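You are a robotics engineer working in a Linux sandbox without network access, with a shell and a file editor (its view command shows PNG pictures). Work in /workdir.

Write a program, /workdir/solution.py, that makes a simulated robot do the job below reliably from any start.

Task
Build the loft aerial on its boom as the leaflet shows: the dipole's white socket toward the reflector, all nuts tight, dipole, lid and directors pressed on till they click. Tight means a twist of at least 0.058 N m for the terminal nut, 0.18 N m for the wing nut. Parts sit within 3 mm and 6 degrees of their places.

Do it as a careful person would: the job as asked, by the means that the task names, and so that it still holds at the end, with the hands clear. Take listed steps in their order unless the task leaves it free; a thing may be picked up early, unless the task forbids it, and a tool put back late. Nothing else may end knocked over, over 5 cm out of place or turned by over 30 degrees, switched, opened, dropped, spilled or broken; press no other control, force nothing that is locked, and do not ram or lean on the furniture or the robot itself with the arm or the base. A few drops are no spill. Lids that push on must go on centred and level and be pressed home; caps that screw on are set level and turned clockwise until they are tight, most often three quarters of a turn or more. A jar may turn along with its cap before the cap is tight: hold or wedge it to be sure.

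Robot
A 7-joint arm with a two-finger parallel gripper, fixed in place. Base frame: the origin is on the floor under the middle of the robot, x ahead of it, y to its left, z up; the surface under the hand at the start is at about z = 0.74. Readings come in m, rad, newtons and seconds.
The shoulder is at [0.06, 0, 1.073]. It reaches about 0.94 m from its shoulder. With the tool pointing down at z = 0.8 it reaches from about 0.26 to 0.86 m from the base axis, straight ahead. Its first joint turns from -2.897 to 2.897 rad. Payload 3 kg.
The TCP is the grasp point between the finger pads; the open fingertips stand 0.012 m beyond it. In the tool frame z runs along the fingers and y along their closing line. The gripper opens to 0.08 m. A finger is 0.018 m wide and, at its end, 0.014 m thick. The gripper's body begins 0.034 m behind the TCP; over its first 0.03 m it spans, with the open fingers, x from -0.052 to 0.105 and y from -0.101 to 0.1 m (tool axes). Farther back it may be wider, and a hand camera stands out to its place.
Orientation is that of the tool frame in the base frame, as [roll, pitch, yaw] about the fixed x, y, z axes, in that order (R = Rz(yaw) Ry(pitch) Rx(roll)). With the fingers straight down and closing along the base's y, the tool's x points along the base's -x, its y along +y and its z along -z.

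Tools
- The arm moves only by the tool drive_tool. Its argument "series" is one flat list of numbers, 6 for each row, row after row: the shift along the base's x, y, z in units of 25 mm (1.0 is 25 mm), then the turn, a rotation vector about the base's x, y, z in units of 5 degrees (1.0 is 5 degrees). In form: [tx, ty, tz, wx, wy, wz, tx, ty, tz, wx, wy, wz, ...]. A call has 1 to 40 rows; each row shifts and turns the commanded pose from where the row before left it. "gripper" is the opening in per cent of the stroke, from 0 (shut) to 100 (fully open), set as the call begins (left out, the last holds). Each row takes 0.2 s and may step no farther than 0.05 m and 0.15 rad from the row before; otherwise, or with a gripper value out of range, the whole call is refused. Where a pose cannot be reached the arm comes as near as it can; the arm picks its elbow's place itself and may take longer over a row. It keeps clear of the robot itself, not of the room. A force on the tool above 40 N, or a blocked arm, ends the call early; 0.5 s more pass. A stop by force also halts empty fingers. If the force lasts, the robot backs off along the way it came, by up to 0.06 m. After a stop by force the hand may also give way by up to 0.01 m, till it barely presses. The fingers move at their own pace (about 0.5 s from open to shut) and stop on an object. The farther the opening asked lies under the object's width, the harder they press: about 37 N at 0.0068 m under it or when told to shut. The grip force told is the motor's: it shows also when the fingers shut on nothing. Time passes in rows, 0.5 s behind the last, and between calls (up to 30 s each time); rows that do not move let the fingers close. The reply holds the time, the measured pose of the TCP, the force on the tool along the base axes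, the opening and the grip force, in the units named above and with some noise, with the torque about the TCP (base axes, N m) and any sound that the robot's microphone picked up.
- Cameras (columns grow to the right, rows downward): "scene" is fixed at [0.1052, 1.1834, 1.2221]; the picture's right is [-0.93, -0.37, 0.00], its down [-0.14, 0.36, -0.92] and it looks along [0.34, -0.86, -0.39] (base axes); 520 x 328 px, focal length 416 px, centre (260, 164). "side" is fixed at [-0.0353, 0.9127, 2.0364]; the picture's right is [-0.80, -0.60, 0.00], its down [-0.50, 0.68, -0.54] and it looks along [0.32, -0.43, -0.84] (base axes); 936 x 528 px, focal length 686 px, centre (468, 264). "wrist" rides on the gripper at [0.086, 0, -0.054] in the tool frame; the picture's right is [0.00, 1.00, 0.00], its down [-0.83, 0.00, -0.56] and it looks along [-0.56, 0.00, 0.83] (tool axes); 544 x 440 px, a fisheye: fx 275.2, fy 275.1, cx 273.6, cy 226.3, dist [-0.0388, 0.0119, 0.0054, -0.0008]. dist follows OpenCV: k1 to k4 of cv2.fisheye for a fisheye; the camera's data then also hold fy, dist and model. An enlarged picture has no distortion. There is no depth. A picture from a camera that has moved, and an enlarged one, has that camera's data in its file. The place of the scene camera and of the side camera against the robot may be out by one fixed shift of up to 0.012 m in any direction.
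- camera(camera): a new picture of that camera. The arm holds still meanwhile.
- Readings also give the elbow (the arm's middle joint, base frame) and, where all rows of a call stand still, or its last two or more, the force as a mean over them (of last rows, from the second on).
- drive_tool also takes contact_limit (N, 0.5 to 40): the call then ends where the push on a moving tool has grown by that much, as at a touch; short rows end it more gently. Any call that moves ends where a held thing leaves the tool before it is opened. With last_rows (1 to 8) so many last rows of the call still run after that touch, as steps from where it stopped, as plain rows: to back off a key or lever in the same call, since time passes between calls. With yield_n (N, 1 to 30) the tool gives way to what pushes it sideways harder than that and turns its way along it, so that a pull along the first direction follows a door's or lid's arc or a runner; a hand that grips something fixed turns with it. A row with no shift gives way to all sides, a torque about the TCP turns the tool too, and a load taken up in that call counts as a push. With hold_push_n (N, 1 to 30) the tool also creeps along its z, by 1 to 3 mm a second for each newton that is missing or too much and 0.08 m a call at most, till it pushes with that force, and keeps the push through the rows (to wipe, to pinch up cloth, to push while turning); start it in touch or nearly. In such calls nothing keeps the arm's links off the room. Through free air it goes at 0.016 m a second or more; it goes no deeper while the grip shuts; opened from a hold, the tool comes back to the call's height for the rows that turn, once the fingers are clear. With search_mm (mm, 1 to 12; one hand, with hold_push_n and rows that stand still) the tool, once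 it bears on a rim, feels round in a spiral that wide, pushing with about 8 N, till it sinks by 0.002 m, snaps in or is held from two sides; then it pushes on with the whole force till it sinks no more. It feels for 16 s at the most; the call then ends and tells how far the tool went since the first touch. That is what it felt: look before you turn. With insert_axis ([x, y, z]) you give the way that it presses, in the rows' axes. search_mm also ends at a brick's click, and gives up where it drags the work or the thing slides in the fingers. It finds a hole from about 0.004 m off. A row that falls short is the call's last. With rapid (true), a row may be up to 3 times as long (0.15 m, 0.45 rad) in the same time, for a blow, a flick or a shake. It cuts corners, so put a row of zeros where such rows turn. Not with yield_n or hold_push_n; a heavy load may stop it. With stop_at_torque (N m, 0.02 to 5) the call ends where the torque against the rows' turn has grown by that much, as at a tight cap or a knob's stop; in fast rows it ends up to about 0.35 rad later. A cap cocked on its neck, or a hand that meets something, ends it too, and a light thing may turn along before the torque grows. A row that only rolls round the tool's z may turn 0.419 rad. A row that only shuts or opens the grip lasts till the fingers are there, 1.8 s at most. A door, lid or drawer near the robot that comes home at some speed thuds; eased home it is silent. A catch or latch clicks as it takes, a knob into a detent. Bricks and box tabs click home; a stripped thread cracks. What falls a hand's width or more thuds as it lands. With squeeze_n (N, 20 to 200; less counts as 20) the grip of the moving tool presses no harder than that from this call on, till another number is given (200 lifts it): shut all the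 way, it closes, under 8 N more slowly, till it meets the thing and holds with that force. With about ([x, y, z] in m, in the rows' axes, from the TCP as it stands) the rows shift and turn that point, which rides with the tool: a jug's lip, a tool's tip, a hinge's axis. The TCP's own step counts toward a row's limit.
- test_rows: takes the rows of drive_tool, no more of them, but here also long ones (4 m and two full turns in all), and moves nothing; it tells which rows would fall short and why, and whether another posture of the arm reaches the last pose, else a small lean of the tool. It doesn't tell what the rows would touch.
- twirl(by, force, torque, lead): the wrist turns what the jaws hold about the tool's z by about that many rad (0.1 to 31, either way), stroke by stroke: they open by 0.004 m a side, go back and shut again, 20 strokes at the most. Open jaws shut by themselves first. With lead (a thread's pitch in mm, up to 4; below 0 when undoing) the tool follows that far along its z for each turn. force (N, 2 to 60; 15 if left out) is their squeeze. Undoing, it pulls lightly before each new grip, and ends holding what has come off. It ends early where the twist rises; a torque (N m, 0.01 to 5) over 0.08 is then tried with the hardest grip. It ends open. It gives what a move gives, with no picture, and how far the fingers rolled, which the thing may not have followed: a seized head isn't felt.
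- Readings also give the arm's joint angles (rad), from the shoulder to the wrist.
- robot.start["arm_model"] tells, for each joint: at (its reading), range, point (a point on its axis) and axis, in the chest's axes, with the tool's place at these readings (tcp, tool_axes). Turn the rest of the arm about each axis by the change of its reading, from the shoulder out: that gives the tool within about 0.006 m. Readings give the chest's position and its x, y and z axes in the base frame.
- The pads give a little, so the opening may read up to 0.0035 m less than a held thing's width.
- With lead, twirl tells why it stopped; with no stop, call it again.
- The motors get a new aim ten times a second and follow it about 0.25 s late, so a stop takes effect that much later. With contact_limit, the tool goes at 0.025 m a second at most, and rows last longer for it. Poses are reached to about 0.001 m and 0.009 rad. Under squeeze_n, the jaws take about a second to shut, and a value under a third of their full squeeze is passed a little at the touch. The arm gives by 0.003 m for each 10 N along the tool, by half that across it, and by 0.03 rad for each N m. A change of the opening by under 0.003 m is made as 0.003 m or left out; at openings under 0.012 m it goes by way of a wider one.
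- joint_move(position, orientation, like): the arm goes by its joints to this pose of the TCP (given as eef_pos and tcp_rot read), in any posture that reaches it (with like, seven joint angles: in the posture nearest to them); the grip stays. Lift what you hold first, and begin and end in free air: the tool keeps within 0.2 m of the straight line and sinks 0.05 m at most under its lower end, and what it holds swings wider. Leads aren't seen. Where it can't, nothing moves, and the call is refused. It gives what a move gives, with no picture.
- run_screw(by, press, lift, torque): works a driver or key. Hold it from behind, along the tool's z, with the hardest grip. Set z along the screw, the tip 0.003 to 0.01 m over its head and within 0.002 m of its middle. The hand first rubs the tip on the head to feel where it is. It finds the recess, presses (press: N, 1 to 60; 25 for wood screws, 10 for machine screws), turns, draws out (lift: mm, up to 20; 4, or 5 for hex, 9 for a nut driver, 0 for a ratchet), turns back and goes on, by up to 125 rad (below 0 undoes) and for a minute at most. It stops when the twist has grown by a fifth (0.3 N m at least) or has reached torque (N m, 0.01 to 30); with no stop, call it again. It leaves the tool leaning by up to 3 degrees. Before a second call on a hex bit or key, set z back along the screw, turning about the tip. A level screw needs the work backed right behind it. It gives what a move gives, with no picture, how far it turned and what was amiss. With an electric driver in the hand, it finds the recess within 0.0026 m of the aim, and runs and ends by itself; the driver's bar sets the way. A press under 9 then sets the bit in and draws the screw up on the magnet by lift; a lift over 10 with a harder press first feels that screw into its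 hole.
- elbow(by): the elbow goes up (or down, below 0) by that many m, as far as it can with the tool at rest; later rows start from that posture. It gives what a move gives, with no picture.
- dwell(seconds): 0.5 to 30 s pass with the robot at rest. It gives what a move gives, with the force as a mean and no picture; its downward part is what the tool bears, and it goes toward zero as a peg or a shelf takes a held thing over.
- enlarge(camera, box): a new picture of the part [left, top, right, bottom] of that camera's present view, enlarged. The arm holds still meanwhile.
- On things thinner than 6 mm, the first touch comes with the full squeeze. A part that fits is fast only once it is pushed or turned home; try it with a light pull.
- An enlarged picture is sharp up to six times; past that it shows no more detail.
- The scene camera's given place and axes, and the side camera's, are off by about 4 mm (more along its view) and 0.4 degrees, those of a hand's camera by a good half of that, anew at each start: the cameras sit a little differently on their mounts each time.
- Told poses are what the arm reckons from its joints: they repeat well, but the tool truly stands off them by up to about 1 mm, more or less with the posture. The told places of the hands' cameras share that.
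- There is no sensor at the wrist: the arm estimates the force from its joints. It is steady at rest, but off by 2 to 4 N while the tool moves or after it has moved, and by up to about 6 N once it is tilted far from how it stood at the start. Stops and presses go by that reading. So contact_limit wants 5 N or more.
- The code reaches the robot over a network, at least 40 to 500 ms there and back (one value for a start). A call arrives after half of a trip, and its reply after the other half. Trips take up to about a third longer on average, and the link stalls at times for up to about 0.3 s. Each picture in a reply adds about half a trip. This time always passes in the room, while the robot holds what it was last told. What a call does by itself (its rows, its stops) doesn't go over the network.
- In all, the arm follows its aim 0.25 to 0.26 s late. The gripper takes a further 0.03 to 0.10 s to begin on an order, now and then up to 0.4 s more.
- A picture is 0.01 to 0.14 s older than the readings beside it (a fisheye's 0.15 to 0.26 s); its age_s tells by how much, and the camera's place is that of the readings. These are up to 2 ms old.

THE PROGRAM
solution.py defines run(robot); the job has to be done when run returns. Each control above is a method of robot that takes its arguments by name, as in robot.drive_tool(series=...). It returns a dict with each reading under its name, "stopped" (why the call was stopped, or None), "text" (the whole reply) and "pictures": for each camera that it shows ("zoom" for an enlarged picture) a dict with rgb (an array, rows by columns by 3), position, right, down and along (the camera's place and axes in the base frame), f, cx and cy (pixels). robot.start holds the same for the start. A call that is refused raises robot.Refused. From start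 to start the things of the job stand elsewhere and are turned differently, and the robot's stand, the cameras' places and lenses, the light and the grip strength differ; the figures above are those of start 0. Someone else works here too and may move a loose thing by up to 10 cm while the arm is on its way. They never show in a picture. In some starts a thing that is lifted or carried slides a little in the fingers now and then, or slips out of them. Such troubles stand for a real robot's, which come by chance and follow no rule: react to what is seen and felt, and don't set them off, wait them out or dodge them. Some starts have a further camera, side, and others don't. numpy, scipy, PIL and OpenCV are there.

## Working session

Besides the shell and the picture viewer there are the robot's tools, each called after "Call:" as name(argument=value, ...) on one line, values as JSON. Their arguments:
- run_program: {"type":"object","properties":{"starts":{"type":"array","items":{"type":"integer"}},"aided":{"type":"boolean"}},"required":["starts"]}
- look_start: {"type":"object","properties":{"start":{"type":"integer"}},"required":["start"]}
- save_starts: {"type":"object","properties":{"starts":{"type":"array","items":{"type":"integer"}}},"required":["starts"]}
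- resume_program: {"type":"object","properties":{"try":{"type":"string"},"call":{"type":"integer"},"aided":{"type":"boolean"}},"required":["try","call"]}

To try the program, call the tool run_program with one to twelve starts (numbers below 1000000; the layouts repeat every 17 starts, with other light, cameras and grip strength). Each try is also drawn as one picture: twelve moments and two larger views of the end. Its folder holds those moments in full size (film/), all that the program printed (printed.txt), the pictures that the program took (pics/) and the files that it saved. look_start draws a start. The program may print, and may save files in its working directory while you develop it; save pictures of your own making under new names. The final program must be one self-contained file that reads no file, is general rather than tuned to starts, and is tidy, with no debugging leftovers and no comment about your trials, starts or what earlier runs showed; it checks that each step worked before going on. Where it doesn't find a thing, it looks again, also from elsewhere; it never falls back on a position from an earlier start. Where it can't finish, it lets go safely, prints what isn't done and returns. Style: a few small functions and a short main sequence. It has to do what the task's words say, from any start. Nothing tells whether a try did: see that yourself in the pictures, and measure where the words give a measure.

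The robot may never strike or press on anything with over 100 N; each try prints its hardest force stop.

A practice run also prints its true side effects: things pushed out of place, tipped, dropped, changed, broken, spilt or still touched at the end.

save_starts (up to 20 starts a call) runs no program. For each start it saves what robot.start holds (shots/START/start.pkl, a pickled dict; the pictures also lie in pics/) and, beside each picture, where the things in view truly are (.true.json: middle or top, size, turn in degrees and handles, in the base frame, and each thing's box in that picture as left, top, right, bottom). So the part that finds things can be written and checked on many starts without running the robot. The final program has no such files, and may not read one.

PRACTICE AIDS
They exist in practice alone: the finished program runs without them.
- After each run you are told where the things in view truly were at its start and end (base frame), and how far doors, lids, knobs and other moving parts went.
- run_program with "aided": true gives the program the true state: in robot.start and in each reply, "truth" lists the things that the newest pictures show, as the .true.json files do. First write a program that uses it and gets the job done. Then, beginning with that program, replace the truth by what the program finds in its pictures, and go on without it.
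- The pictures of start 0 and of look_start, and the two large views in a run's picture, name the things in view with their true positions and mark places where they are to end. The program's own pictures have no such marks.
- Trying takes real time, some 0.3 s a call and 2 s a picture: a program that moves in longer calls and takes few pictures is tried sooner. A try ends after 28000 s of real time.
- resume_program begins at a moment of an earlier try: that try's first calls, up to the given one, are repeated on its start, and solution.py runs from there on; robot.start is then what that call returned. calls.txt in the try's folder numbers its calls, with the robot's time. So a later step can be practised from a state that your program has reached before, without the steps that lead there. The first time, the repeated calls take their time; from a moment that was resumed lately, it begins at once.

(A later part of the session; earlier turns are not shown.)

```bash
cd /workdir && ls -la . src dev tmp && wc -l src/* && cat src/a_geom.py src/b_models.py
```

```text
.:
total 108
drwxr-xr-x 10 agent agent  4096 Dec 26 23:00 .
drwxr-xr-x 22 root  root   4096 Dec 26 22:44 ..
drwxr-xr-x  2 agent agent  4096 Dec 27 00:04 __pycache__
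drwxr-xr-x  2 agent agent  4096 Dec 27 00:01 dev
drwxr-xr-x  2 agent agent  4096 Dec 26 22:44 pics
drwxr-xr-x 38 agent agent  4096 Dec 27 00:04 runs
drwxr-xr-x 19 agent agent  4096 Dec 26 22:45 shots
-rw-r--r--  1 agent agent 65905 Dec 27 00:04 solution.py
drwxr-xr-x  2 agent agent  4096 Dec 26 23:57 src
drwxr-xr-x  3 agent agent  4096 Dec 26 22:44 start0
drwxr-xr-x  2 agent agent  4096 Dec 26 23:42 tmp

dev:
total 156
drwxr-xr-x  2 agent agent 4096 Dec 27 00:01 .
drwxr-xr-x 10 agent agent 4096 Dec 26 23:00 ..
-rw-r--r--  1 agent agent 2987 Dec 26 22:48 base.py
-rwxr-xr-x  1 agent agent  191 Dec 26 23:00 build.sh
-rw-r--r--  1 agent agent  623 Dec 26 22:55 cal0.py
-rw-r--r--  1 agent agent 1337 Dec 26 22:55 cal1.py
-rw-r--r--  1 agent agent 3681 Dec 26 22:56 cal2.py
-rw-r--r--  1 agent agent 1752 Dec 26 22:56 cal3.py
-rw-r--r--  1 agent agent 2066 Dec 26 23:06 cal4.py
-rw-r--r--  1 agent agent  905 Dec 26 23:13 cal5.py
-rw-r--r--  1 agent agent 1109 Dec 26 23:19 cal6.py
-rw-r--r--  1 agent agent  924 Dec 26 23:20 cal7.py
-rw-r--r--  1 agent agent 2124 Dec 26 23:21 col.py
-rw-r--r--  1 agent agent 1171 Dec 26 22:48 e1.py
-rw-r--r--  1 agent agent 1303 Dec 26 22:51 e2.py
-rw-r--r--  1 agent agent 1673 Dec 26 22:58 e3.py
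-rw-r--r--  1 agent agent  581 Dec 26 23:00 e4.py
-rw-r--r--  1 agent agent 2728 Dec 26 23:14 e5.py
-rw-r--r--  1 agent agent 2347 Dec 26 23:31 e6.py
-rw-r--r--  1 agent agent 4216 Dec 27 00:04 e7.py
-rw-r--r--  1 agent agent  348 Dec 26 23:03 fing0.py
-rw-r--r--  1 agent agent  874 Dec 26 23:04 fing1.py
-rw-r--r--  1 agent agent  961 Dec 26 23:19 fing2.py
-rw-r--r--  1 agent agent  567 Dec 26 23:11 leaf.py
-rw-r--r--  1 agent agent 3455 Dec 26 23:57 log.py
-rw-r--r--  1 agent agent  788 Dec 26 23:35 mkposes.py
-rw-r--r--  1 agent agent  945 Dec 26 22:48 mont.py
-rw-r--r--  1 agent agent 1389 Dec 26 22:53 ortho.py
-rw-r--r--  1 agent agent  716 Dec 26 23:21 recal.py
-rw-r--r--  1 agent agent 1765 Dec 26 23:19 shapefit.py
-rwxr-xr-x  1 agent agent  339 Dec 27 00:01 show.sh
-rw-r--r--  1 agent agent  967 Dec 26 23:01 t_boom.py
-rw-r--r--  1 agent agent 1459 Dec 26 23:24 t_close.py
-rw-r--r--  1 agent agent  942 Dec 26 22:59 t_ik.py
-rw-r--r--  1 agent agent 2907 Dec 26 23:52 t_plan.py
-rw-r--r--  1 agent agent 2551 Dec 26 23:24 tools.py
-rw-r--r--  1 agent agent  567 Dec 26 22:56 tri.py
-rw-r--r--  1 agent agent  275 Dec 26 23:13 v1.py

src:
total 76
drwxr-xr-x  2 agent agent  4096 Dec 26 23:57 .
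drwxr-xr-x 10 agent agent  4096 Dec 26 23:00 ..
-rw-r--r--  1 agent agent  6035 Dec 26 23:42 a_geom.py
-rw-r--r--  1 agent agent  8958 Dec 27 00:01 b_models.py
-rw-r--r--  1 agent agent  7795 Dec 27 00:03 c_fit.py
-rw-r--r--  1 agent agent  7895 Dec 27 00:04 d_arm.py
-rw-r--r--  1 agent agent  5600 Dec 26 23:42 e_bench.py
-rw-r--r--  1 agent agent  7535 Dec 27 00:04 f_find.py
-rw-r--r--  1 agent agent 10705 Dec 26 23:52 g_plan.py
-rw-r--r--  1 agent agent  3711 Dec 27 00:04 h_handle.py

tmp:
total 19824
drwxr-xr-x  2 agent agent    4096 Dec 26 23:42 .
drwxr-xr-x 10 agent agent    4096 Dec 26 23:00 ..
-rw-r--r--  1 agent agent     394 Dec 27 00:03 a.py
-rw-r--r--  1 agent agent     398 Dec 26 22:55 cal0.pkl
-rw-r--r--  1 agent agent     440 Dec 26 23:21 cal204.pkl
-rw-r--r--  1 agent agent     440 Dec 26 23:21 cal205.pkl
-rw-r--r--  1 agent agent     440 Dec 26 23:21 cal206.pkl
-rw-r--r--  1 agent agent     440 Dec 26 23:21 cal207.pkl
-rw-r--r--  1 agent agent     440 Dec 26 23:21 cal208.pkl
-rw-r--r--  1 agent agent     440 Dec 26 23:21 cal209.pkl
-rw-r--r--  1 agent agent     440 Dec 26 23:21 cal210.pkl
-rw-r--r--  1 agent agent     440 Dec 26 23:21 cal211.pkl
-rw-r--r--  1 agent agent     440 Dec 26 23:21 cal212.pkl
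-rw-r--r--  1 agent agent     440 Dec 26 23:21 cal213.pkl
-rw-r--r--  1 agent agent     440 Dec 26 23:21 cal214.pkl
-rw-r--r--  1 agent agent     440 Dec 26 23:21 cal215.pkl
-rw-r--r--  1 agent agent     440 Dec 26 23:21 cal216.pkl
-rw-r--r--  1 agent agent     440 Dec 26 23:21 cal217.pkl
-rw-r--r--  1 agent agent     440 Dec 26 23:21 cal218.pkl
-rw-r--r--  1 agent agent     440 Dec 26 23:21 cal219.pkl
-rw-r--r--  1 agent agent     440 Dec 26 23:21 cal220.pkl
-rw-r--r--  1 agent agent     743 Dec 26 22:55 cal_0.pkl
-rw-r--r--  1 agent agent     743 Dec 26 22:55 cal_1.pkl
-rw-r--r--  1 agent agent  111557 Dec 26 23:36 layouts.pkl
-rw-r--r--  1 agent agent 5475476 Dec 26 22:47 leaf.png
-rw-r--r--  1 agent agent 1179423 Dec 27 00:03 m.png
-rw-r--r--  1 agent agent 1206581 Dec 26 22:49 m1.png
-rw-r--r--  1 agent agent    1059 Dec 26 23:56 o1
-rw-r--r--  1 agent agent    1376 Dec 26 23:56 o2
-rw-r--r--  1 agent agent 4469097 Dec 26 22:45 side0.png
-rw-r--r--  1 agent agent 3300884 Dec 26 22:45 side12.png
-rw-r--r--  1 agent agent 4443062 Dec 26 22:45 side6.png
  154 src/a_geom.py
  165 src/b_models.py
  154 src/c_fit.py
  155 src/d_arm.py
  119 src/e_bench.py
  134 src/f_find.py
  195 src/g_plan.py
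   78 src/h_handle.py
 1154 total
"""Builds the loft aerial on its boom, in the order of the leaflet.

Every part has a small solid model. Parts are found by their colours in pictures of the hand's
camera and measured by fitting the model's edges, on the table and again between the fingers.
Grasps are chosen by testing a model of hand and arm against the models of all that was found.
"""
import functools
import itertools

import cv2
import numpy as np
from scipy.spatial import ConvexHull, cKDTree
from scipy.spatial.transform import Rotation

MM = 0.001
X, Y, Z = np.eye(3)


# ---------------------------------------------------------------- poses (4 x 4 matrices)

def shift(x=0.0, y=0.0, z=0.0):
    T = np.eye(4)
    T[:3, 3] = x, y, z
    return T


def turn(axis, degrees):
    T = np.eye(4)
    T[:3, :3] = Rotation.from_rotvec(np.radians(degrees) * np.asarray(axis, float)).as_matrix()
    return T


def nudge(step):
    """The pose given by a shift and a rotation vector."""
    T = shift(*step[:3])
    T[:3, :3] = Rotation.from_rotvec(step[3:6]).as_matrix()
    return T


def inv(T):
    out = np.eye(4)
    out[:3, :3] = T[:3, :3].T
    out[:3, 3] = -T[:3, :3].T @ T[:3, 3]
    return out


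def apply(T, points):
    return np.asarray(points, float) @ T[:3, :3].T + T[:3, 3]


def rotvec(T):
    return Rotation.from_matrix(T[:3, :3]).as_rotvec()


def gap(A, B):
    """Distance (m) and angle (degrees) between two poses."""
    return np.linalg.norm(A[:3, 3] - B[:3, 3]), np.degrees(np.linalg.norm(rotvec(inv(A) @ B)))


def heading(v):
    return np.degrees(np.arctan2(v[1], v[0]))


def wrap(degrees):
    return (degrees + 180) % 360 - 180


def pointing_down(point, yaw, lean=0.0):
    """A tool pose. At yaw 0 the camera is on the -x side; a positive lean lowers the camera."""
    return shift(*point) @ turn(Z, yaw) @ turn(Y, 180 - lean)


# ---------------------------------------------------------------- solid models

def box(x, y, z):
    return np.array(list(itertools.product(x, y, z)), float)


def rod(a, b, radius, sides=32):
    a, b = np.array(a, float), np.array(b, float)
    u = np.cross(b - a, X if abs((b - a)[0]) < 0.9 * np.linalg.norm(b - a) else Z)
    v = np.cross(b - a, u)
    angles = np.linspace(0, 2 * np.pi, sides, endpoint=False)[:, None]
    ring = np.cos(angles) * u / np.linalg.norm(u) + np.sin(angles) * v / np.linalg.norm(v)
    return np.vstack([a + radius * ring, b + radius * ring])


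def post(x, y, z, radius):
    return rod((x, y, z[0]), (x, y, z[1]), radius)


def plate(outline, y):
    """A flat solid with this outline in x and z."""
    return np.array([(x, side, z) for x, z in outline for side in y], float)


class Shape:
    """A union of convex solids, each given as (colour, corner points in mm)."""

    def __init__(self, solids, spacing=1.0):
        self.colours = np.array([colour for colour, _ in solids])
        self.solids = [points * MM for _, points in solids]
        self.corners = np.vstack(self.solids)
        self.low, self.high = self.corners.min(0), self.corners.max(0)
        hulls = [ConvexHull(points) for points in self.solids]
        planes = [np.unique(hull.equations.round(7), axis=0) for hull in hulls]
        self.planes = np.vstack(planes)
        self.first_plane = np.cumsum([0] + [len(p) for p in planes[:-1]])
        edges = [edge_points(hull, spacing * MM) for hull in hulls]
        self.points, self.tangents, self.face_a, self.face_b = np.vstack(edges).transpose(1, 0, 2)
        self.edge_colours = np.repeat(self.colours, [len(e) for e in edges])
        self.sharp = (self.face_a * self.face_b).sum(1) < 0.85
        grain = max(4, 4 * spacing) * MM
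        surface = np.vstack([self.corners, self.points] + [face_points(hull, 0.7 * grain) for hull in hulls])
        self.cloud = surface[np.unique((surface / grain).round(), axis=0, return_index=True)[1]]

    def clearance(self, points, most):
        """How far the nearest of the points stays outside, up to a most."""
        for axis in (2, 0, 1):
            points = points[(points[:, axis] > self.low[axis] - most) & (points[:, axis] < self.high[axis] + most)]
        heights = points @ self.planes[:, :3].T + self.planes[:, 3]
        return np.maximum.reduceat(heights, self.first_plane, axis=1).min(initial=most)

    def hides(self, points, eye, margin=-0.05 * MM):
        """For each point, whether the shape lies between it and the eye."""
        near = (points @ self.planes[:, :3].T + self.planes[:, 3] - margin).astype(np.float32)
        slope = (self.planes[:, :3] @ eye + self.planes[:, 3] - margin).astype(np.float32) - near
        crossing = -near / np.where(slope == 0, 1e-12, slope)
        enter = np.maximum.reduceat(np.where(slope < 0, crossing, 0), self.first_plane, axis=1)
        leave = np.minimum.reduceat(np.where(slope >= 0, crossing, 1), self.first_plane, axis=1)
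        return (np.maximum(enter, 0) < np.minimum(leave, 1)).any(1)


def edge_points(hull, spacing):
    """Points along a hull's edges, each with its tangent and the normals on both sides."""
    found, run = [], 0.0
    normals = hull.equations[:, :3]
    for i, neighbours in enumerate(hull.neighbors):
        for k, j in enumerate(neighbours):
            if j > i and normals[i] @ normals[j] < 0.99999:
                a, b = hull.points[np.delete(hull.simplices[i], k)]
                length = np.linalg.norm(b - a)
                run += length / spacing
                count, run = int(run), run % 1
                found += [(a + (b - a) * (n + 0.5) / count, (b - a) / length, normals[i], normals[j])
                          for n in range(count)]
    return np.array(found).reshape(-1, 4, 3)


def face_points(hull, spacing):
    triangles = hull.points[hull.simplices]
    areas = np.linalg.norm(np.cross(triangles[:, 1] - triangles[:, 0], triangles[:, 2] - triangles[:, 0]), axis=1)
    triangles = np.repeat(triangles, (areas / spacing ** 2).astype(int), axis=0)
    return np.einsum("ni,nij->nj", np.random.default_rng(0).dirichlet(np.ones(3), len(triangles)), triangles)


# ---------------------------------------------------------------- the aerial, the leaflet and the hand (mm)

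SIDES = (-1, 1)
LOOKS_LIKE = {"black": "light", "tube": "light", "yellow": "gold"}
TABLE_Z, BOOM_HEIGHT = 0.7404, 0.08
DIPOLE_X, TERMINAL_Y = 80, 19
DIRECTOR_X = (140, 190, 240, 290, 340, 390, 440)


def boom_shape():
    """Origin at the foot of the stud, x toward the directors."""
    solids = [("light", box((-58.5, 454.5), (-7.3, 7.3), (-14.8, 0))), ("light", post(0, 0, (-1, 10.5), 3))]
    solids += [("black", box(x, (-7.5, 7.5), (-15, 0.1))) for x in ((-61, -58.5), (454.5, 457))]
    solids += [("light", post(x, 0, (-1, 4.3), 2.5)) for x in (DIPOLE_X,) + DIRECTOR_X]
    for x in (39.5, 364.5):
        solids += [("foot", box((x - 19.6, x + 19.6), (-34.6, 34.6), (-80, -75.6))),
                   ("foot", post(x, 0, (-76, -15), 11))]
    return Shape(solids, 1.5)


def reflector_shape():
    """Origin under the bracket's hole, where it rests on the boom."""
    solids = [("light", box((-43, 17), (-9.7, 9.7), (0, 2))), ("hole", post(0, 0, (1.9, 2.05), 3.9))]
    solids += [("mirror", box((-44.8, -42.8), (-120, 120), (z, z + 9.8))) for z in (20.2, 40.2)]
    solids += [("mirror", box((-44.8, -42.8), (-22, 22), (0, 50)))]
    for s in SIDES:
        solids += [("mirror", box((-43, 17), (7.8 * s, 9.7 * s), (-12, 1))),
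                   ("light", box((-43, -17.3), (12 * s, 120 * s), (-40, -38.4)))]
        solids += [("mirror", box((-44.8, -42.8), (12 * s, 120 * s), (z, z + 9.8))) for z in (-40, -19.9, 0.1)]
        solids += [("mirror", box((-44.8, -42.8), (a * s, b * s), (-40, 50))) for a, b in ((9, 22), (111, 120))]
    return Shape(solids, 1.5)


def wing_nut_shape():
    wing = np.array([(6.4, 1.1), (11.5, 3.3), (17.1, 12), (16, 17.7), (11.5, 17.9), (6.4, 9.7)])
    return Shape([("gold", post(0, 0, (0, 9.2), 6.9))]
                 + [("gold", plate(wing * (s, 1), (-1.5, 1.5))) for s in SIDES], 0.5)


def dipole_shape():
    """Origin where it rests on the boom; the socket points along -x."""
    solids = [("black", box((-23.8, 23.8), (-34.8, 34.8), (0, 12))),
              ("black", box((-21.7, 21.7), (-32.7, 32.7), (11, 15))), ("light", rod((-23, 0, 7), (-38, 0, 7), 5))]
    arc = [(16 * np.cos(a), 102 + 16 * np.sin(a)) for a in np.linspace(0, np.pi, 5)]
    for s in SIDES:
        solids += [("black", box((-20, 20), (7.8 * s, 11 * s), (-12, 1))),
                   ("gold", post(0, TERMINAL_Y * s, (14, 24), 2)),
                   ("tube", rod((16 * s, -102, 8), (16 * s, 102, 8), 4, sides=8))]
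        solids += [("tube", rod((a[0], s * a[1], 8), (b[0], s * b[1], 8), 4, sides=8)) for a, b in zip(arc, arc[1:])]
    return Shape(solids, 1.0)


def board_shape():
    solids = [("green", box((-16, 16), (-28, 28), (0, 1.6))), ("coil", box((-7, 7), (-5, 5), (1, 13.6)))]
    return Shape(solids + [("hole", post(0, TERMINAL_Y * s, (1.5, 1.65), 2.85)) for s in SIDES], 0.7)


def terminal_nut_shape():
    return Shape([("gold", post(0, 0, (0, 5), 4.9)), ("gold", post(0, 0, (4, 18), 6.7))], 0.5)


def lid_shape():
    return Shape([("light", box((-23.8, 23.8), (-34.8, 34.8), (0, 30)))], 1.0)


def director_shape(colour, length):
    """Origin where it rests on the boom; the rod lies along y."""
    solids = [(colour, box((-9.9, 9.9), (-11.9, 11.9), (0, 16.7)))]
    solids += [(colour, box((-9.9, 9.9), (7.9 * s, 11.9 * s), (-12, 0))) for s in SIDES]
    solids += [("tube", rod((0, 11 * s, 10.8), (0, s * length / 2, 10.8), 4, sides=8)) for s in SIDES]
    return Shape(solids, 0.8)


def leaflet_shape():
    """Origin in the middle of its lower edge; it leans back along x."""
    return Shape([("light", plate(((0, 0), (1, 4), (141, 265), (143, 264), (3, 0)), (-210, 210))),
                  ("prop", plate(((10, 0), (135, 240), (193, 0)), (-170, 170)))], 3.0)


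def finger_shape():
    """What the camera sees of a finger, with its pad's face at y = 0."""
    return Shape([("pad", box((-8.65, 8.65), (-0.3, 9.1), (-7.5, 7.5))),
                  ("finger", box((-8.65, 8.65), (9.1, 14), (-7.5, 7.5))),
                  ("shank", np.vstack([box((-8.65, 8.65), (8, 15), (-7.5,)), box((-10, 10), (19, 33), (-27,))]))], 0.4)


@functools.lru_cache(maxsize=None)
def hand_shape(opening, seen=False):
    """The room that the hand takes up, in the tool's frame, or just what of it the camera sees."""
    y, solids = opening / 2, [box((-21, 21), (-103, 103), (-50, -34.5))]
    for s in SIDES:
        solids += [box((-9, 9), (s * y, s * (y + 15)), (-7.5, 9 if seen else 12)),
                   np.vstack([box((-9, 9), (s * y, s * (y + 15)), (-4,)),
                              box((-10, 10), (s * (y + 8), s * (y + (32 if seen else 25.5))), (-22, -34))])]
    if not seen:
        solids += [box((-32, 32), (-104, 104), (-115, -50)), box((-52, 52), (-90, 90), (-165, -115)),
                   plate(((94, -47), (115, -76), (95, -90), (73, -61)), (-16, 16)),
                   box((30, 90), (-8, 8), (-105, -68)), box((-53, -30), (-30, 30), (-90, -43))]
    return Shape([("hand", solid) for solid in solids], 20.0)


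BOOM, LEAFLET, FINGER = boom_shape(), leaflet_shape(), finger_shape()


class Hold:
    """A place for the TCP on a part and the axis that the fingers close along. A firm hold serves
    for mounting. To clear the table, the hand may take it higher by its slack."""

    def __init__(self, point, axis, width, firm=False, slack=4):
        self.point, self.axis, self.width = np.array(point) * MM, axis, width * MM
        self.firm, self.slack = firm, slack * MM

    def span(self, twist):
        """The opening at which fingers that are askew by a twist first touch."""
        return (self.width + 0.018 * abs(np.sin(np.radians(twist)))) / np.cos(np.radians(twist))


class Kind:
    """A kind of part. Its rests are the ways it can lie on a table, the first being upright; its
    twins are the turns about its own upright that leave it the same."""

    def __init__(self, name, shape, colour, holds=(), tips=(), twins=(0, 180)):
        self.name, self.shape, self.colour, self.holds = name, shape, colour, holds
        self.twins = [turn(Z, angle) for angle in twins]
        self.middle = (shape.low + shape.high) / 2
        self.radius = np.linalg.norm(shape.corners - self.middle, axis=1).max()
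        self.rests = [self.resting(T) for T in (np.eye(4), *tips)]

    def resting(self, T):
        """The turned part with its middle over the origin and its lowest point at z = 0."""
        return shift(*-apply(T, self.middle)[:2], -apply(T, self.shape.corners)[:, 2].min()) @ T


def director_kind(colour, length):
    holds = [Hold((0, 0, z), X, 19.8, firm=True) for z in (13, 23)]
    holds += [Hold((13.5 * s, 0, 3.6), Y, 23.8, slack=2) for s in SIDES] + [Hold((0, 0, -4.5), Y, 23.8, slack=6)]
    holds += [Hold((0, y * s, 10.8), axis, 8, slack=6) for y in (25, 42, length / 2 - 6) for s in SIDES for axis in (X, Z)]
    return Kind(f"{colour} director", director_shape(colour, length), LOOKS_LIKE.get(colour, colour), holds, [turn(Y, 90)])


REFLECTOR = Kind("reflector", reflector_shape(), "light", twins=(0,), holds=[
    Hold((-43.8, 0, 38), X, 2, firm=True), Hold((0, 0, -4), Y, 19.4), *(Hold((-43.8, 45 * s, 45), X, 2) for s in SIDES)])
WING_NUT = Kind("wing nut", wing_nut_shape(), "gold", tips=[turn(X, 90)], holds=[
    Hold((0, 0, 15.5), Y, 13.8, firm=True), Hold((0, 0, 14.5), X, 34.2, slack=9.5)])
DIPOLE = Kind("dipole", dipole_shape(), "light", twins=(0,), holds=[
    Hold((0, 0, 10), Y, 69.6, firm=True), Hold((-35, 0, 7), Y, 10), Hold((-40, 0, 9), Y, 10),
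    *(Hold((0, y * s, 8), X, width) for y, width in ((22, 47.6), (48, 40), (70, 40), (92, 40)) for s in SIDES)])
BOARD = Kind("matching board", board_shape(), "green", holds=[
    Hold((0, 0, 15), X, 14, firm=True), Hold((0, 0, 17), Y, 10)])
TERMINAL_NUT = Kind("terminal nut", terminal_nut_shape(), "gold", tips=[turn(X, 90)], twins=range(0, 360, 30), holds=[
    *(Hold((0, 0, 24.7), turn(Z, angle)[:3, 0], 13.4, firm=True) for angle in range(0, 180, 30)),
    Hold((0, 0, 11), X, 13.4, slack=9.5), Hold((0, 0, 9), Z, 18, slack=9.5)])
LID = Kind("lid", lid_shape(), "light", holds=[
    Hold((0, 0, 22), X, 47.6, firm=True), Hold((0, 0, 22), Y, 69.6), *(Hold((0, 22 * s, 22), X, 47.6) for s in SIDES)])
LONG, MEDIUM, SHORT = director_kind("red", 170), director_kind("yellow", 150), director_kind("blue", 130)
KINDS = (REFLECTOR, WING_NUT, DIPOLE, BOARD, TERMINAL_NUT, LID, LONG, MEDIUM, SHORT)
SHEET = Kind("leaflet", LEAFLET, "light", twins=(0,))

# The leaflet's steps: each kind with its seat in the boom's frame.
STEPS = [(kind, shift(*np.array(seat) * MM)) for kind, seat in (
    (REFLECTOR, (0, 0, 0)), (WING_NUT, (0, 0, 2)), (DIPOLE, (DIPOLE_X, 0, 0)), (BOARD, (DIPOLE_X, 0, 15)),
    *((TERMINAL_NUT, (DIPOLE_X, TERMINAL_Y * s, 16.6)) for s in SIDES), (LID, (DIPOLE_X, 0, 12)),
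    *zip([LONG] * 2 + [MEDIUM] * 2 + [SHORT] * 3, [(x, 0, 0) for x in DIRECTOR_X]))]
```

```bash
cd /workdir && cat src/c_fit.py src/d_arm.py
```

```text
# ---------------------------------------------------------------- pictures

COLOURS = ("light", "gold", "red", "blue", "green")
VAGUE = ("tube", "coil", "prop", "shank", "hand")


def ramp(value, start, end):
    return np.clip((value - start) / (end - start), 0, 1)


def colour_maps(rgb, table_colour):
    """How much each pixel looks like each of COLOURS, judged by its hue against the table's."""
    red, green, blue = np.moveaxis(np.log(rgb + 8) - np.log(table_colour + 8), -1, 0)
    u, v = red - green, blue - green
    greyer, yellower = 0.62 * v - 0.79 * u, -0.62 * u - 0.79 * v
    light = ramp(greyer, 0.06, 0.13) * ramp(greyer, 0.36, 0.28) * ramp(np.abs(yellower), 0.12, 0.07)
    return np.dstack([light, ramp(yellower, 0.04, 0.11) * ramp(u, -0.26, -0.2), ramp(u, 0.12, 0.28) * ramp(v, -0.3, -0.2),
                      ramp(v, 0.2, 0.3), ramp(u, -0.25, -0.4) * ramp(v, 0.1, 0.03)]).astype(np.float32)


class View:
    """An enlarged (undistorted) picture of the hand's camera with the poses that go with it."""

    def __init__(self, picture, tool, opening, table_colour=None):
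        self.rgb, self.tool, self.opening = picture["rgb"], tool, opening
        self.f, self.centre = picture["f"], np.array([picture["cx"], picture["cy"]]) - 0.5
        self.camera = self.told = camera_pose(picture)
        self.smooth = cv2.GaussianBlur(self.rgb.astype(np.float32), (0, 0), 0.9)
        self.middle_colour = np.median(self.smooth[::4, ::4], axis=(0, 1))
        self.colours = colour_maps(self.smooth, self.middle_colour if table_colour is None else table_colour)
        self.layers = np.dstack([self.smooth, 100 * self.colours[..., COLOURS.index("gold")]])

    eye = property(lambda self: self.camera[:3, 3])

    def project(self, points):
        q = apply(inv(self.camera), points)
        return self.centre + self.f * q[..., :2] / np.maximum(q[..., 2:], 1e-3)

    def shows(self, pixels, border=3):
        return ((pixels > border) & (pixels < np.array(self.rgb.shape[1::-1]) - 1 - border)).all(-1)

    def fingers(self):
        return [(FINGER, self.tool @ turn(Z, a) @ shift(y=self.opening / 2)) for a in (0, 180)]

    def hand(self):
        return [(hand_shape(round(self.opening / MM), seen=True), self.tool)]

    def top_view(self, image, frame, cells):
        """An image of this view laid onto the plane z = 0 of a frame (rows y, columns x)."""
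        grid = np.stack(np.meshgrid(cells, cells, [0.0]), -1)[:, :, 0]
        return cv2.remap(image, self.project(apply(frame, grid)).astype(np.float32), None, cv2.INTER_LINEAR)

    def uncovered(self, things, margin=2):
        """1 where the picture shows none of the things, else 0."""
        mask = np.ones(self.rgb.shape[:2], np.float32)
        for shape, T in things:
            for solid in shape.solids:
                points = apply(T, solid)
                if apply(inv(self.camera), points)[:, 2].max() > 0.01:
                    fill(mask, self.project(points), 0)
        return cv2.erode(mask, np.ones((2 * margin + 1,) * 2))


def fill(image, pixels, value):
    cv2.fillConvexPoly(image, cv2.convexHull((np.clip(pixels, -3e4, 3e4) * 8).astype(np.int32)), value, shift=3)


def camera_pose(picture):
    T = shift(*picture["position"])
    T[:3, :3] = Rotation.from_matrix(np.column_stack([picture[k] for k in ("right", "down", "along")])).as_matrix()
    return T


# ---------------------------------------------------------------- fitting models to a picture's edges

def outline(view, shape, T, blockers, limit=500):
    """Indices of the shape's edge points that the view shows. Of brass only the rim counts."""
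    eye = apply(inv(T), view.eye)
    sight = eye - shape.points
    front_a, front_b = (shape.face_a * sight).sum(1) > 0, (shape.face_b * sight).sum(1) > 0
    crease = shape.sharp & front_a & (shape.edge_colours != "gold")
    index = np.flatnonzero(((front_a != front_b) | crease) & ~np.isin(shape.edge_colours, VAGUE))
    index = index[view.shows(view.project(apply(T, shape.points[index])))]
    index = index[::len(index) // (3 * limit) + 1]
    index = index[~shape.hides(shape.points[index], eye)]
    index = index[np.unique(view.project(apply(T, shape.points[index])) // 4, axis=0, return_index=True)[1]]
    for other, pose in blockers:
        local = apply(inv(pose) @ T, shape.points[index])
        index = index[~other.hides(local, apply(inv(pose), view.eye), 0.5 * MM)]
    return index


class Edges:
    """The steps in brightness or colour found across each visible model edge, within a reach."""

    def __init__(self, view, shape, T, blockers, reach):
        index = outline(view, shape, T, blockers)
        self.points = shape.points[index]
        self.pixels = view.project(apply(T, self.points))
        along = view.project(apply(T, self.points + 0.1 * MM * shape.tangents[index])) - self.pixels
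        along /= np.linalg.norm(along, axis=1, keepdims=True) + 1e-9
        self.normals = along[:, ::-1] * (1, -1)
        self.offsets = self.strengths = np.zeros((0, 1))
        if len(index):
            layers = np.where(shape.edge_colours[index, None, None] == "gold", (0, 0, 0, 1), (1, 1, 1, 0))
            self.search(view, along, np.arange(-int(reach) - 2, int(reach) + 3), layers)

    def search(self, view, along, steps, layers):
        line = self.pixels[:, None] + steps[:, None] * self.normals[:, None]
        profile = layers * sum(cv2.remap(view.layers, (line + k * along[:, None]).astype(np.float32), None,
                                         cv2.INTER_LINEAR, borderMode=cv2.BORDER_REPLICATE) for k in (-2, 0, 2)) / 3
        slope = np.linalg.norm(profile[:, 2:] - profile[:, :-2], axis=2)
        before, here, after = slope[:, :-2], slope[:, 1:-1], slope[:, 2:]
        peak = (here > before) & (here >= after)
        self.offsets = steps[2:-2] + peak * 0.5 * (after - before) / (np.abs(2 * here - before - after) + 1e-6)
        contrast = (here / (profile[:, 2:-2].sum(2) / 3 + np.where(layers[..., 3], 150, 40))) ** 2
        self.strengths = peak * contrast / (contrast + 0.15 ** 2)

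    def misfit(self, view, T):
        return ((view.project(apply(T, self.points)) - self.pixels) * self.normals).sum(1)

    def match(self, misfit, width):
        """The way to the likeliest step from each edge point, and how far to trust it."""
        way = self.offsets - misfit[:, None]
        weight = self.strengths * np.exp(-0.5 * (way / width) ** 2)
        total = weight.sum(1)
        return (weight * way).sum(1) / (total + 1e-9), total / (total + 0.25)


def fit(scene, spread, widths=(8, 4, 2, 1.2), start=0.0):
    """Finds the parameters for which scene(parameters), a list of (view, shape, pose, blockers),
    lies best on the pictures' edges. Returns them with the share of edge points that found one."""
    spread = np.asarray(spread, float)
    values = np.zeros(len(spread)) + start
    for width in widths:
        edges = [Edges(*item, 3 * width) for item in scene(values)]

        def misfits(at):
            return [e.misfit(view, T) for e, (view, _, T, _) in zip(edges, scene(at))]

        here = np.concatenate(misfits(values))
        if len(here) < 10:
            return values, 0.0
        slopes = np.column_stack([(np.concatenate(misfits(values + 0.01 * step)) - here) / 0.01
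                                  for step in np.diag(spread)])
        for _ in range(6):
            way, trust = np.hstack([e.match(m, width) for e, m in zip(edges, misfits(values))])
            weighted = slopes.T * trust / (3 * width) ** 2
            values = values + spread * np.linalg.solve(weighted @ slopes + np.eye(len(spread)),
                                                       weighted @ way - values / spread)
    misfits(values)
    return values, float(np.mean(trust > 0.4))


# ---------------------------------------------------------------- the arm

class Kinematics:
    """Works on many postures at once; poses are in the base frame."""

    def __init__(self, start):
        model = start["arm_model"]
        chest = np.array(start["chest position"])
        self.at, self.axes = np.array(model["at"]), np.array(model["axis"])
        self.axes /= np.linalg.norm(self.axes, axis=1, keepdims=True)
        self.low, self.high = np.array(model["range"]).T
        self.points = np.array(model["point"]) + chest
        self.tool = told_pose(start)
        self.cross = np.cross(np.eye(3), self.axes[:, None])

    def forward(self, q):
        """Tool poses, and each joint's axis and a point on it."""
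        R, p, axes, points = np.tile(np.eye(3), (len(q), 1, 1)), np.zeros((len(q), 3)), [], []
        for angle, axis, point, K in zip((q - self.at).T[:, :, None, None], self.axes, self.points, self.cross):
            axes.append(R @ axis)
            points.append(R @ point + p)
            R = R @ (np.eye(3) + np.sin(angle) * K + (1 - np.cos(angle)) * (K @ K))
            p = points[-1] - R @ point
        T = np.tile(np.eye(4), (len(q), 1, 1))
        T[:, :3, :3], T[:, :3, 3] = R, p
        return T @ self.tool, np.stack(axes, 1), np.stack(points, 1)

    def solve(self, goals, q, steps, ease=0.0):
        """Moves postures q toward the goals by least joint motion, as the arm itself does; with
        ease, also toward an upright elbow and the middle of the ranges. Tells which arrived."""
        q = np.array(q, float)
        for step in range(steps + 1):
            T, axes, points = self.forward(q)
            spin = Rotation.from_matrix(goals[:, :3, :3] @ T[:, :3, :3].transpose(0, 2, 1)).as_rotvec()
            error = np.hstack([goals[:, :3, 3] - T[:, :3, 3], 0.3 * spin])
            if step == steps:
                return q, np.linalg.norm(error, axis=1) < 1.5 * MM
            J = np.concatenate([np.cross(axes, T[:, None, :3, 3] - points), 0.3 * axes], 2)
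            drift = -ease * (step < steps - 5) * self.strain_slope(q)
            wanted = error - np.einsum("nji,nj->ni", J, drift)
            move = J @ np.linalg.solve(J.transpose(0, 2, 1) @ J + 1e-4 * np.eye(6), wanted[:, :, None])
            move = move[:, :, 0] + drift
            q += move / np.maximum(1, np.abs(move).max(1, keepdims=True) / 0.4)
            q = np.clip(q, self.low + 0.03, self.high - 0.03)

    def strain(self, q):
        """Grows toward the joints' limits, a stretched elbow and a straight wrist."""
        near_limit = np.maximum(0, 1 - np.minimum(q - self.low, self.high - q) / 0.4).sum(1)
        return 3 * near_limit + 3 * np.maximum(0, 1 - q[:, 3]) + 3 * np.maximum(0, 0.4 - q[:, 5])

    def strain_slope(self, q):
        spent = (2 * q - self.low - self.high) / (self.high - self.low)
        return 2 * spent ** 7 + q * (0, 0, 0.6, 0, 0.1, 0, 0)

    def postures(self, goals):
        """An easy posture for each goal, and whether it reaches it."""
        bearing = np.arctan2(goals[:, 1, 3], goals[:, 0, 3] - self.points[0, 0])
        q = np.outer(bearing, np.eye(7)[0]) + (0, 0.3, 0, 2.0, 0, 0.9, 0)
        q[:, 6] = bearing - np.arctan2(-goals[:, 0, 1], goals[:, 1, 1])
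        middle = (self.low[6] + self.high[6]) / 2
        q[:, 6] = np.clip((q[:, 6] - middle + np.pi) % (2 * np.pi) - np.pi + middle, self.low[6], self.high[6])
        return self.solve(goals, q, 30, ease=0.3)


def told_pose(reading):
    T = shift(*reading["eef_pos"])
    T[:3, :3] = Rotation.from_euler("xyz", reading["tcp_rot"]).as_matrix()
    return T


def between(A, B, step=0.04, degrees=7.0):
    """Poses on the straight way from A (left out) to B."""
    distance, angle = gap(A, B)
    count = int(max(1, np.ceil(distance / step), np.ceil(angle / degrees)))
    way = np.r_[B[:3, 3] - A[:3, 3], rotvec(B @ inv(A))]
    return [shift(*(A[:3, 3] + k * way[:3])) @ nudge(np.r_[0, 0, 0, k * way[3:]]) @ shift(*-A[:3, 3]) @ A
            for k in np.arange(1, count + 1) / count]


class Arm:
    """The robot's calls in terms of poses."""

    def __init__(self, robot):
        self.robot, self.reading = robot, robot.start
        self.kinematics = Kinematics(robot.start)
        self.aim = self.tool
        self.lens = robot.start["pictures"]["wrist"]
        self.told_mount = inv(self.tool) @ camera_pose(self.lens)
        self.correction, self.table_colour = np.eye(4), None

    tool = property(lambda self: told_pose(self.reading))
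    joints = property(lambda self: np.array(self.reading["joint angles"]))
    opening = property(lambda self: self.reading["gripper_width"])
    mount = property(lambda self: self.told_mount @ self.correction)

    def call(self, name, **arguments):
        self.reading = getattr(self.robot, name)(**arguments)
        self.aim = self.tool
        return self.reading

    def drive(self, poses, rest=0, **options):
        """Runs rows through the poses, then rows that stand still. True if nothing stopped it."""
        poses = [self.aim] + list(poses)
        rows = [np.r_[(b - a)[:3, 3] / 0.025, np.degrees(rotvec(b @ inv(a))) / 5] for a, b in zip(poses, poses[1:])]
        rows += [np.zeros(6)] * rest
        for first in range(0, len(rows), 40):
            reading = self.call("drive_tool", series=np.ravel(rows[first:first + 40]).tolist(), **options)
            if reading["stopped"] or "out of reach" in reading["text"]:
                return False
        if gap(self.tool, poses[-1])[0] < 1.5 * MM:
            self.aim = poses[-1]
        return True

    def move(self, *goals, step=0.04, degrees=7.0, **options):
        stops = (self.aim,) + goals
        return self.drive([T for a, b in zip(stops, stops[1:]) for T in between(a, b, step, degrees)], **options)

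    def settle(self, goal, point=(0, 0, 0), within=0.35 * MM, **options):
        """Goes to a nearby pose and trims away, at a point of the tool, what the joints' coarse steps leave over."""
        free = self.move(goal, step=0.01, **options)
        for _ in range(3):
            error = apply(goal, point) - apply(self.tool, point)
            if not free or (np.linalg.norm(error[:2]) < within and abs(error[2]) < 2 * within):
                break
            free = self.move(shift(*0.7 * error) @ self.aim, **options)
        return free

    def grip(self, opening, **options):
        self.drive([], rest=4, gripper=float(np.clip(opening / 0.08 * 100, 0, 100)), **options)

    def swing(self, goal, posture):
        """Goes by the joints, to the posture nearest to the one given."""
        self.call("joint_move", position=goal[:3, 3].tolist(), like=posture.tolist(),
                  orientation=Rotation.from_matrix(goal[:3, :3]).as_euler("xyz").tolist())

    def picture(self, box):
        zoom = self.robot.enlarge(camera="wrist", box=[int(v) for v in box])["pictures"]["zoom"]
        view = View(zoom, camera_pose(zoom) @ inv(self.told_mount), self.opening, self.table_colour)
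        view.camera = view.told @ self.correction
        return view

    def look(self, points, margin=0.01):
        """An enlarged picture that takes in the points."""
        q = apply(inv(self.tool @ self.mount), np.atleast_2d(points))
        off_axis = np.hypot(q[:, 0], q[:, 1]) + 1e-9
        angle = np.arctan2(off_axis, q[:, 2])
        radius = self.lens["f"] * angle * np.polyval(np.r_[self.lens["dist"][::-1], 1], angle ** 2)
        pixels = q[:, :2] * (radius / off_axis)[:, None] + (self.lens["cx"], self.lens["cy"])
        low, high = pixels.min(0), pixels.max(0)
        half = np.maximum((high - low) / 2 + margin * self.lens["f"] / np.linalg.norm(q, axis=1).mean(), 40)
        size = np.array(self.lens["rgb"].shape[1::-1])
        middle = np.clip((low + high) / 2, 80, size - 80)
        return self.picture(np.r_[np.maximum(middle - half, 30), np.minimum(middle + half, size - 30)])
```

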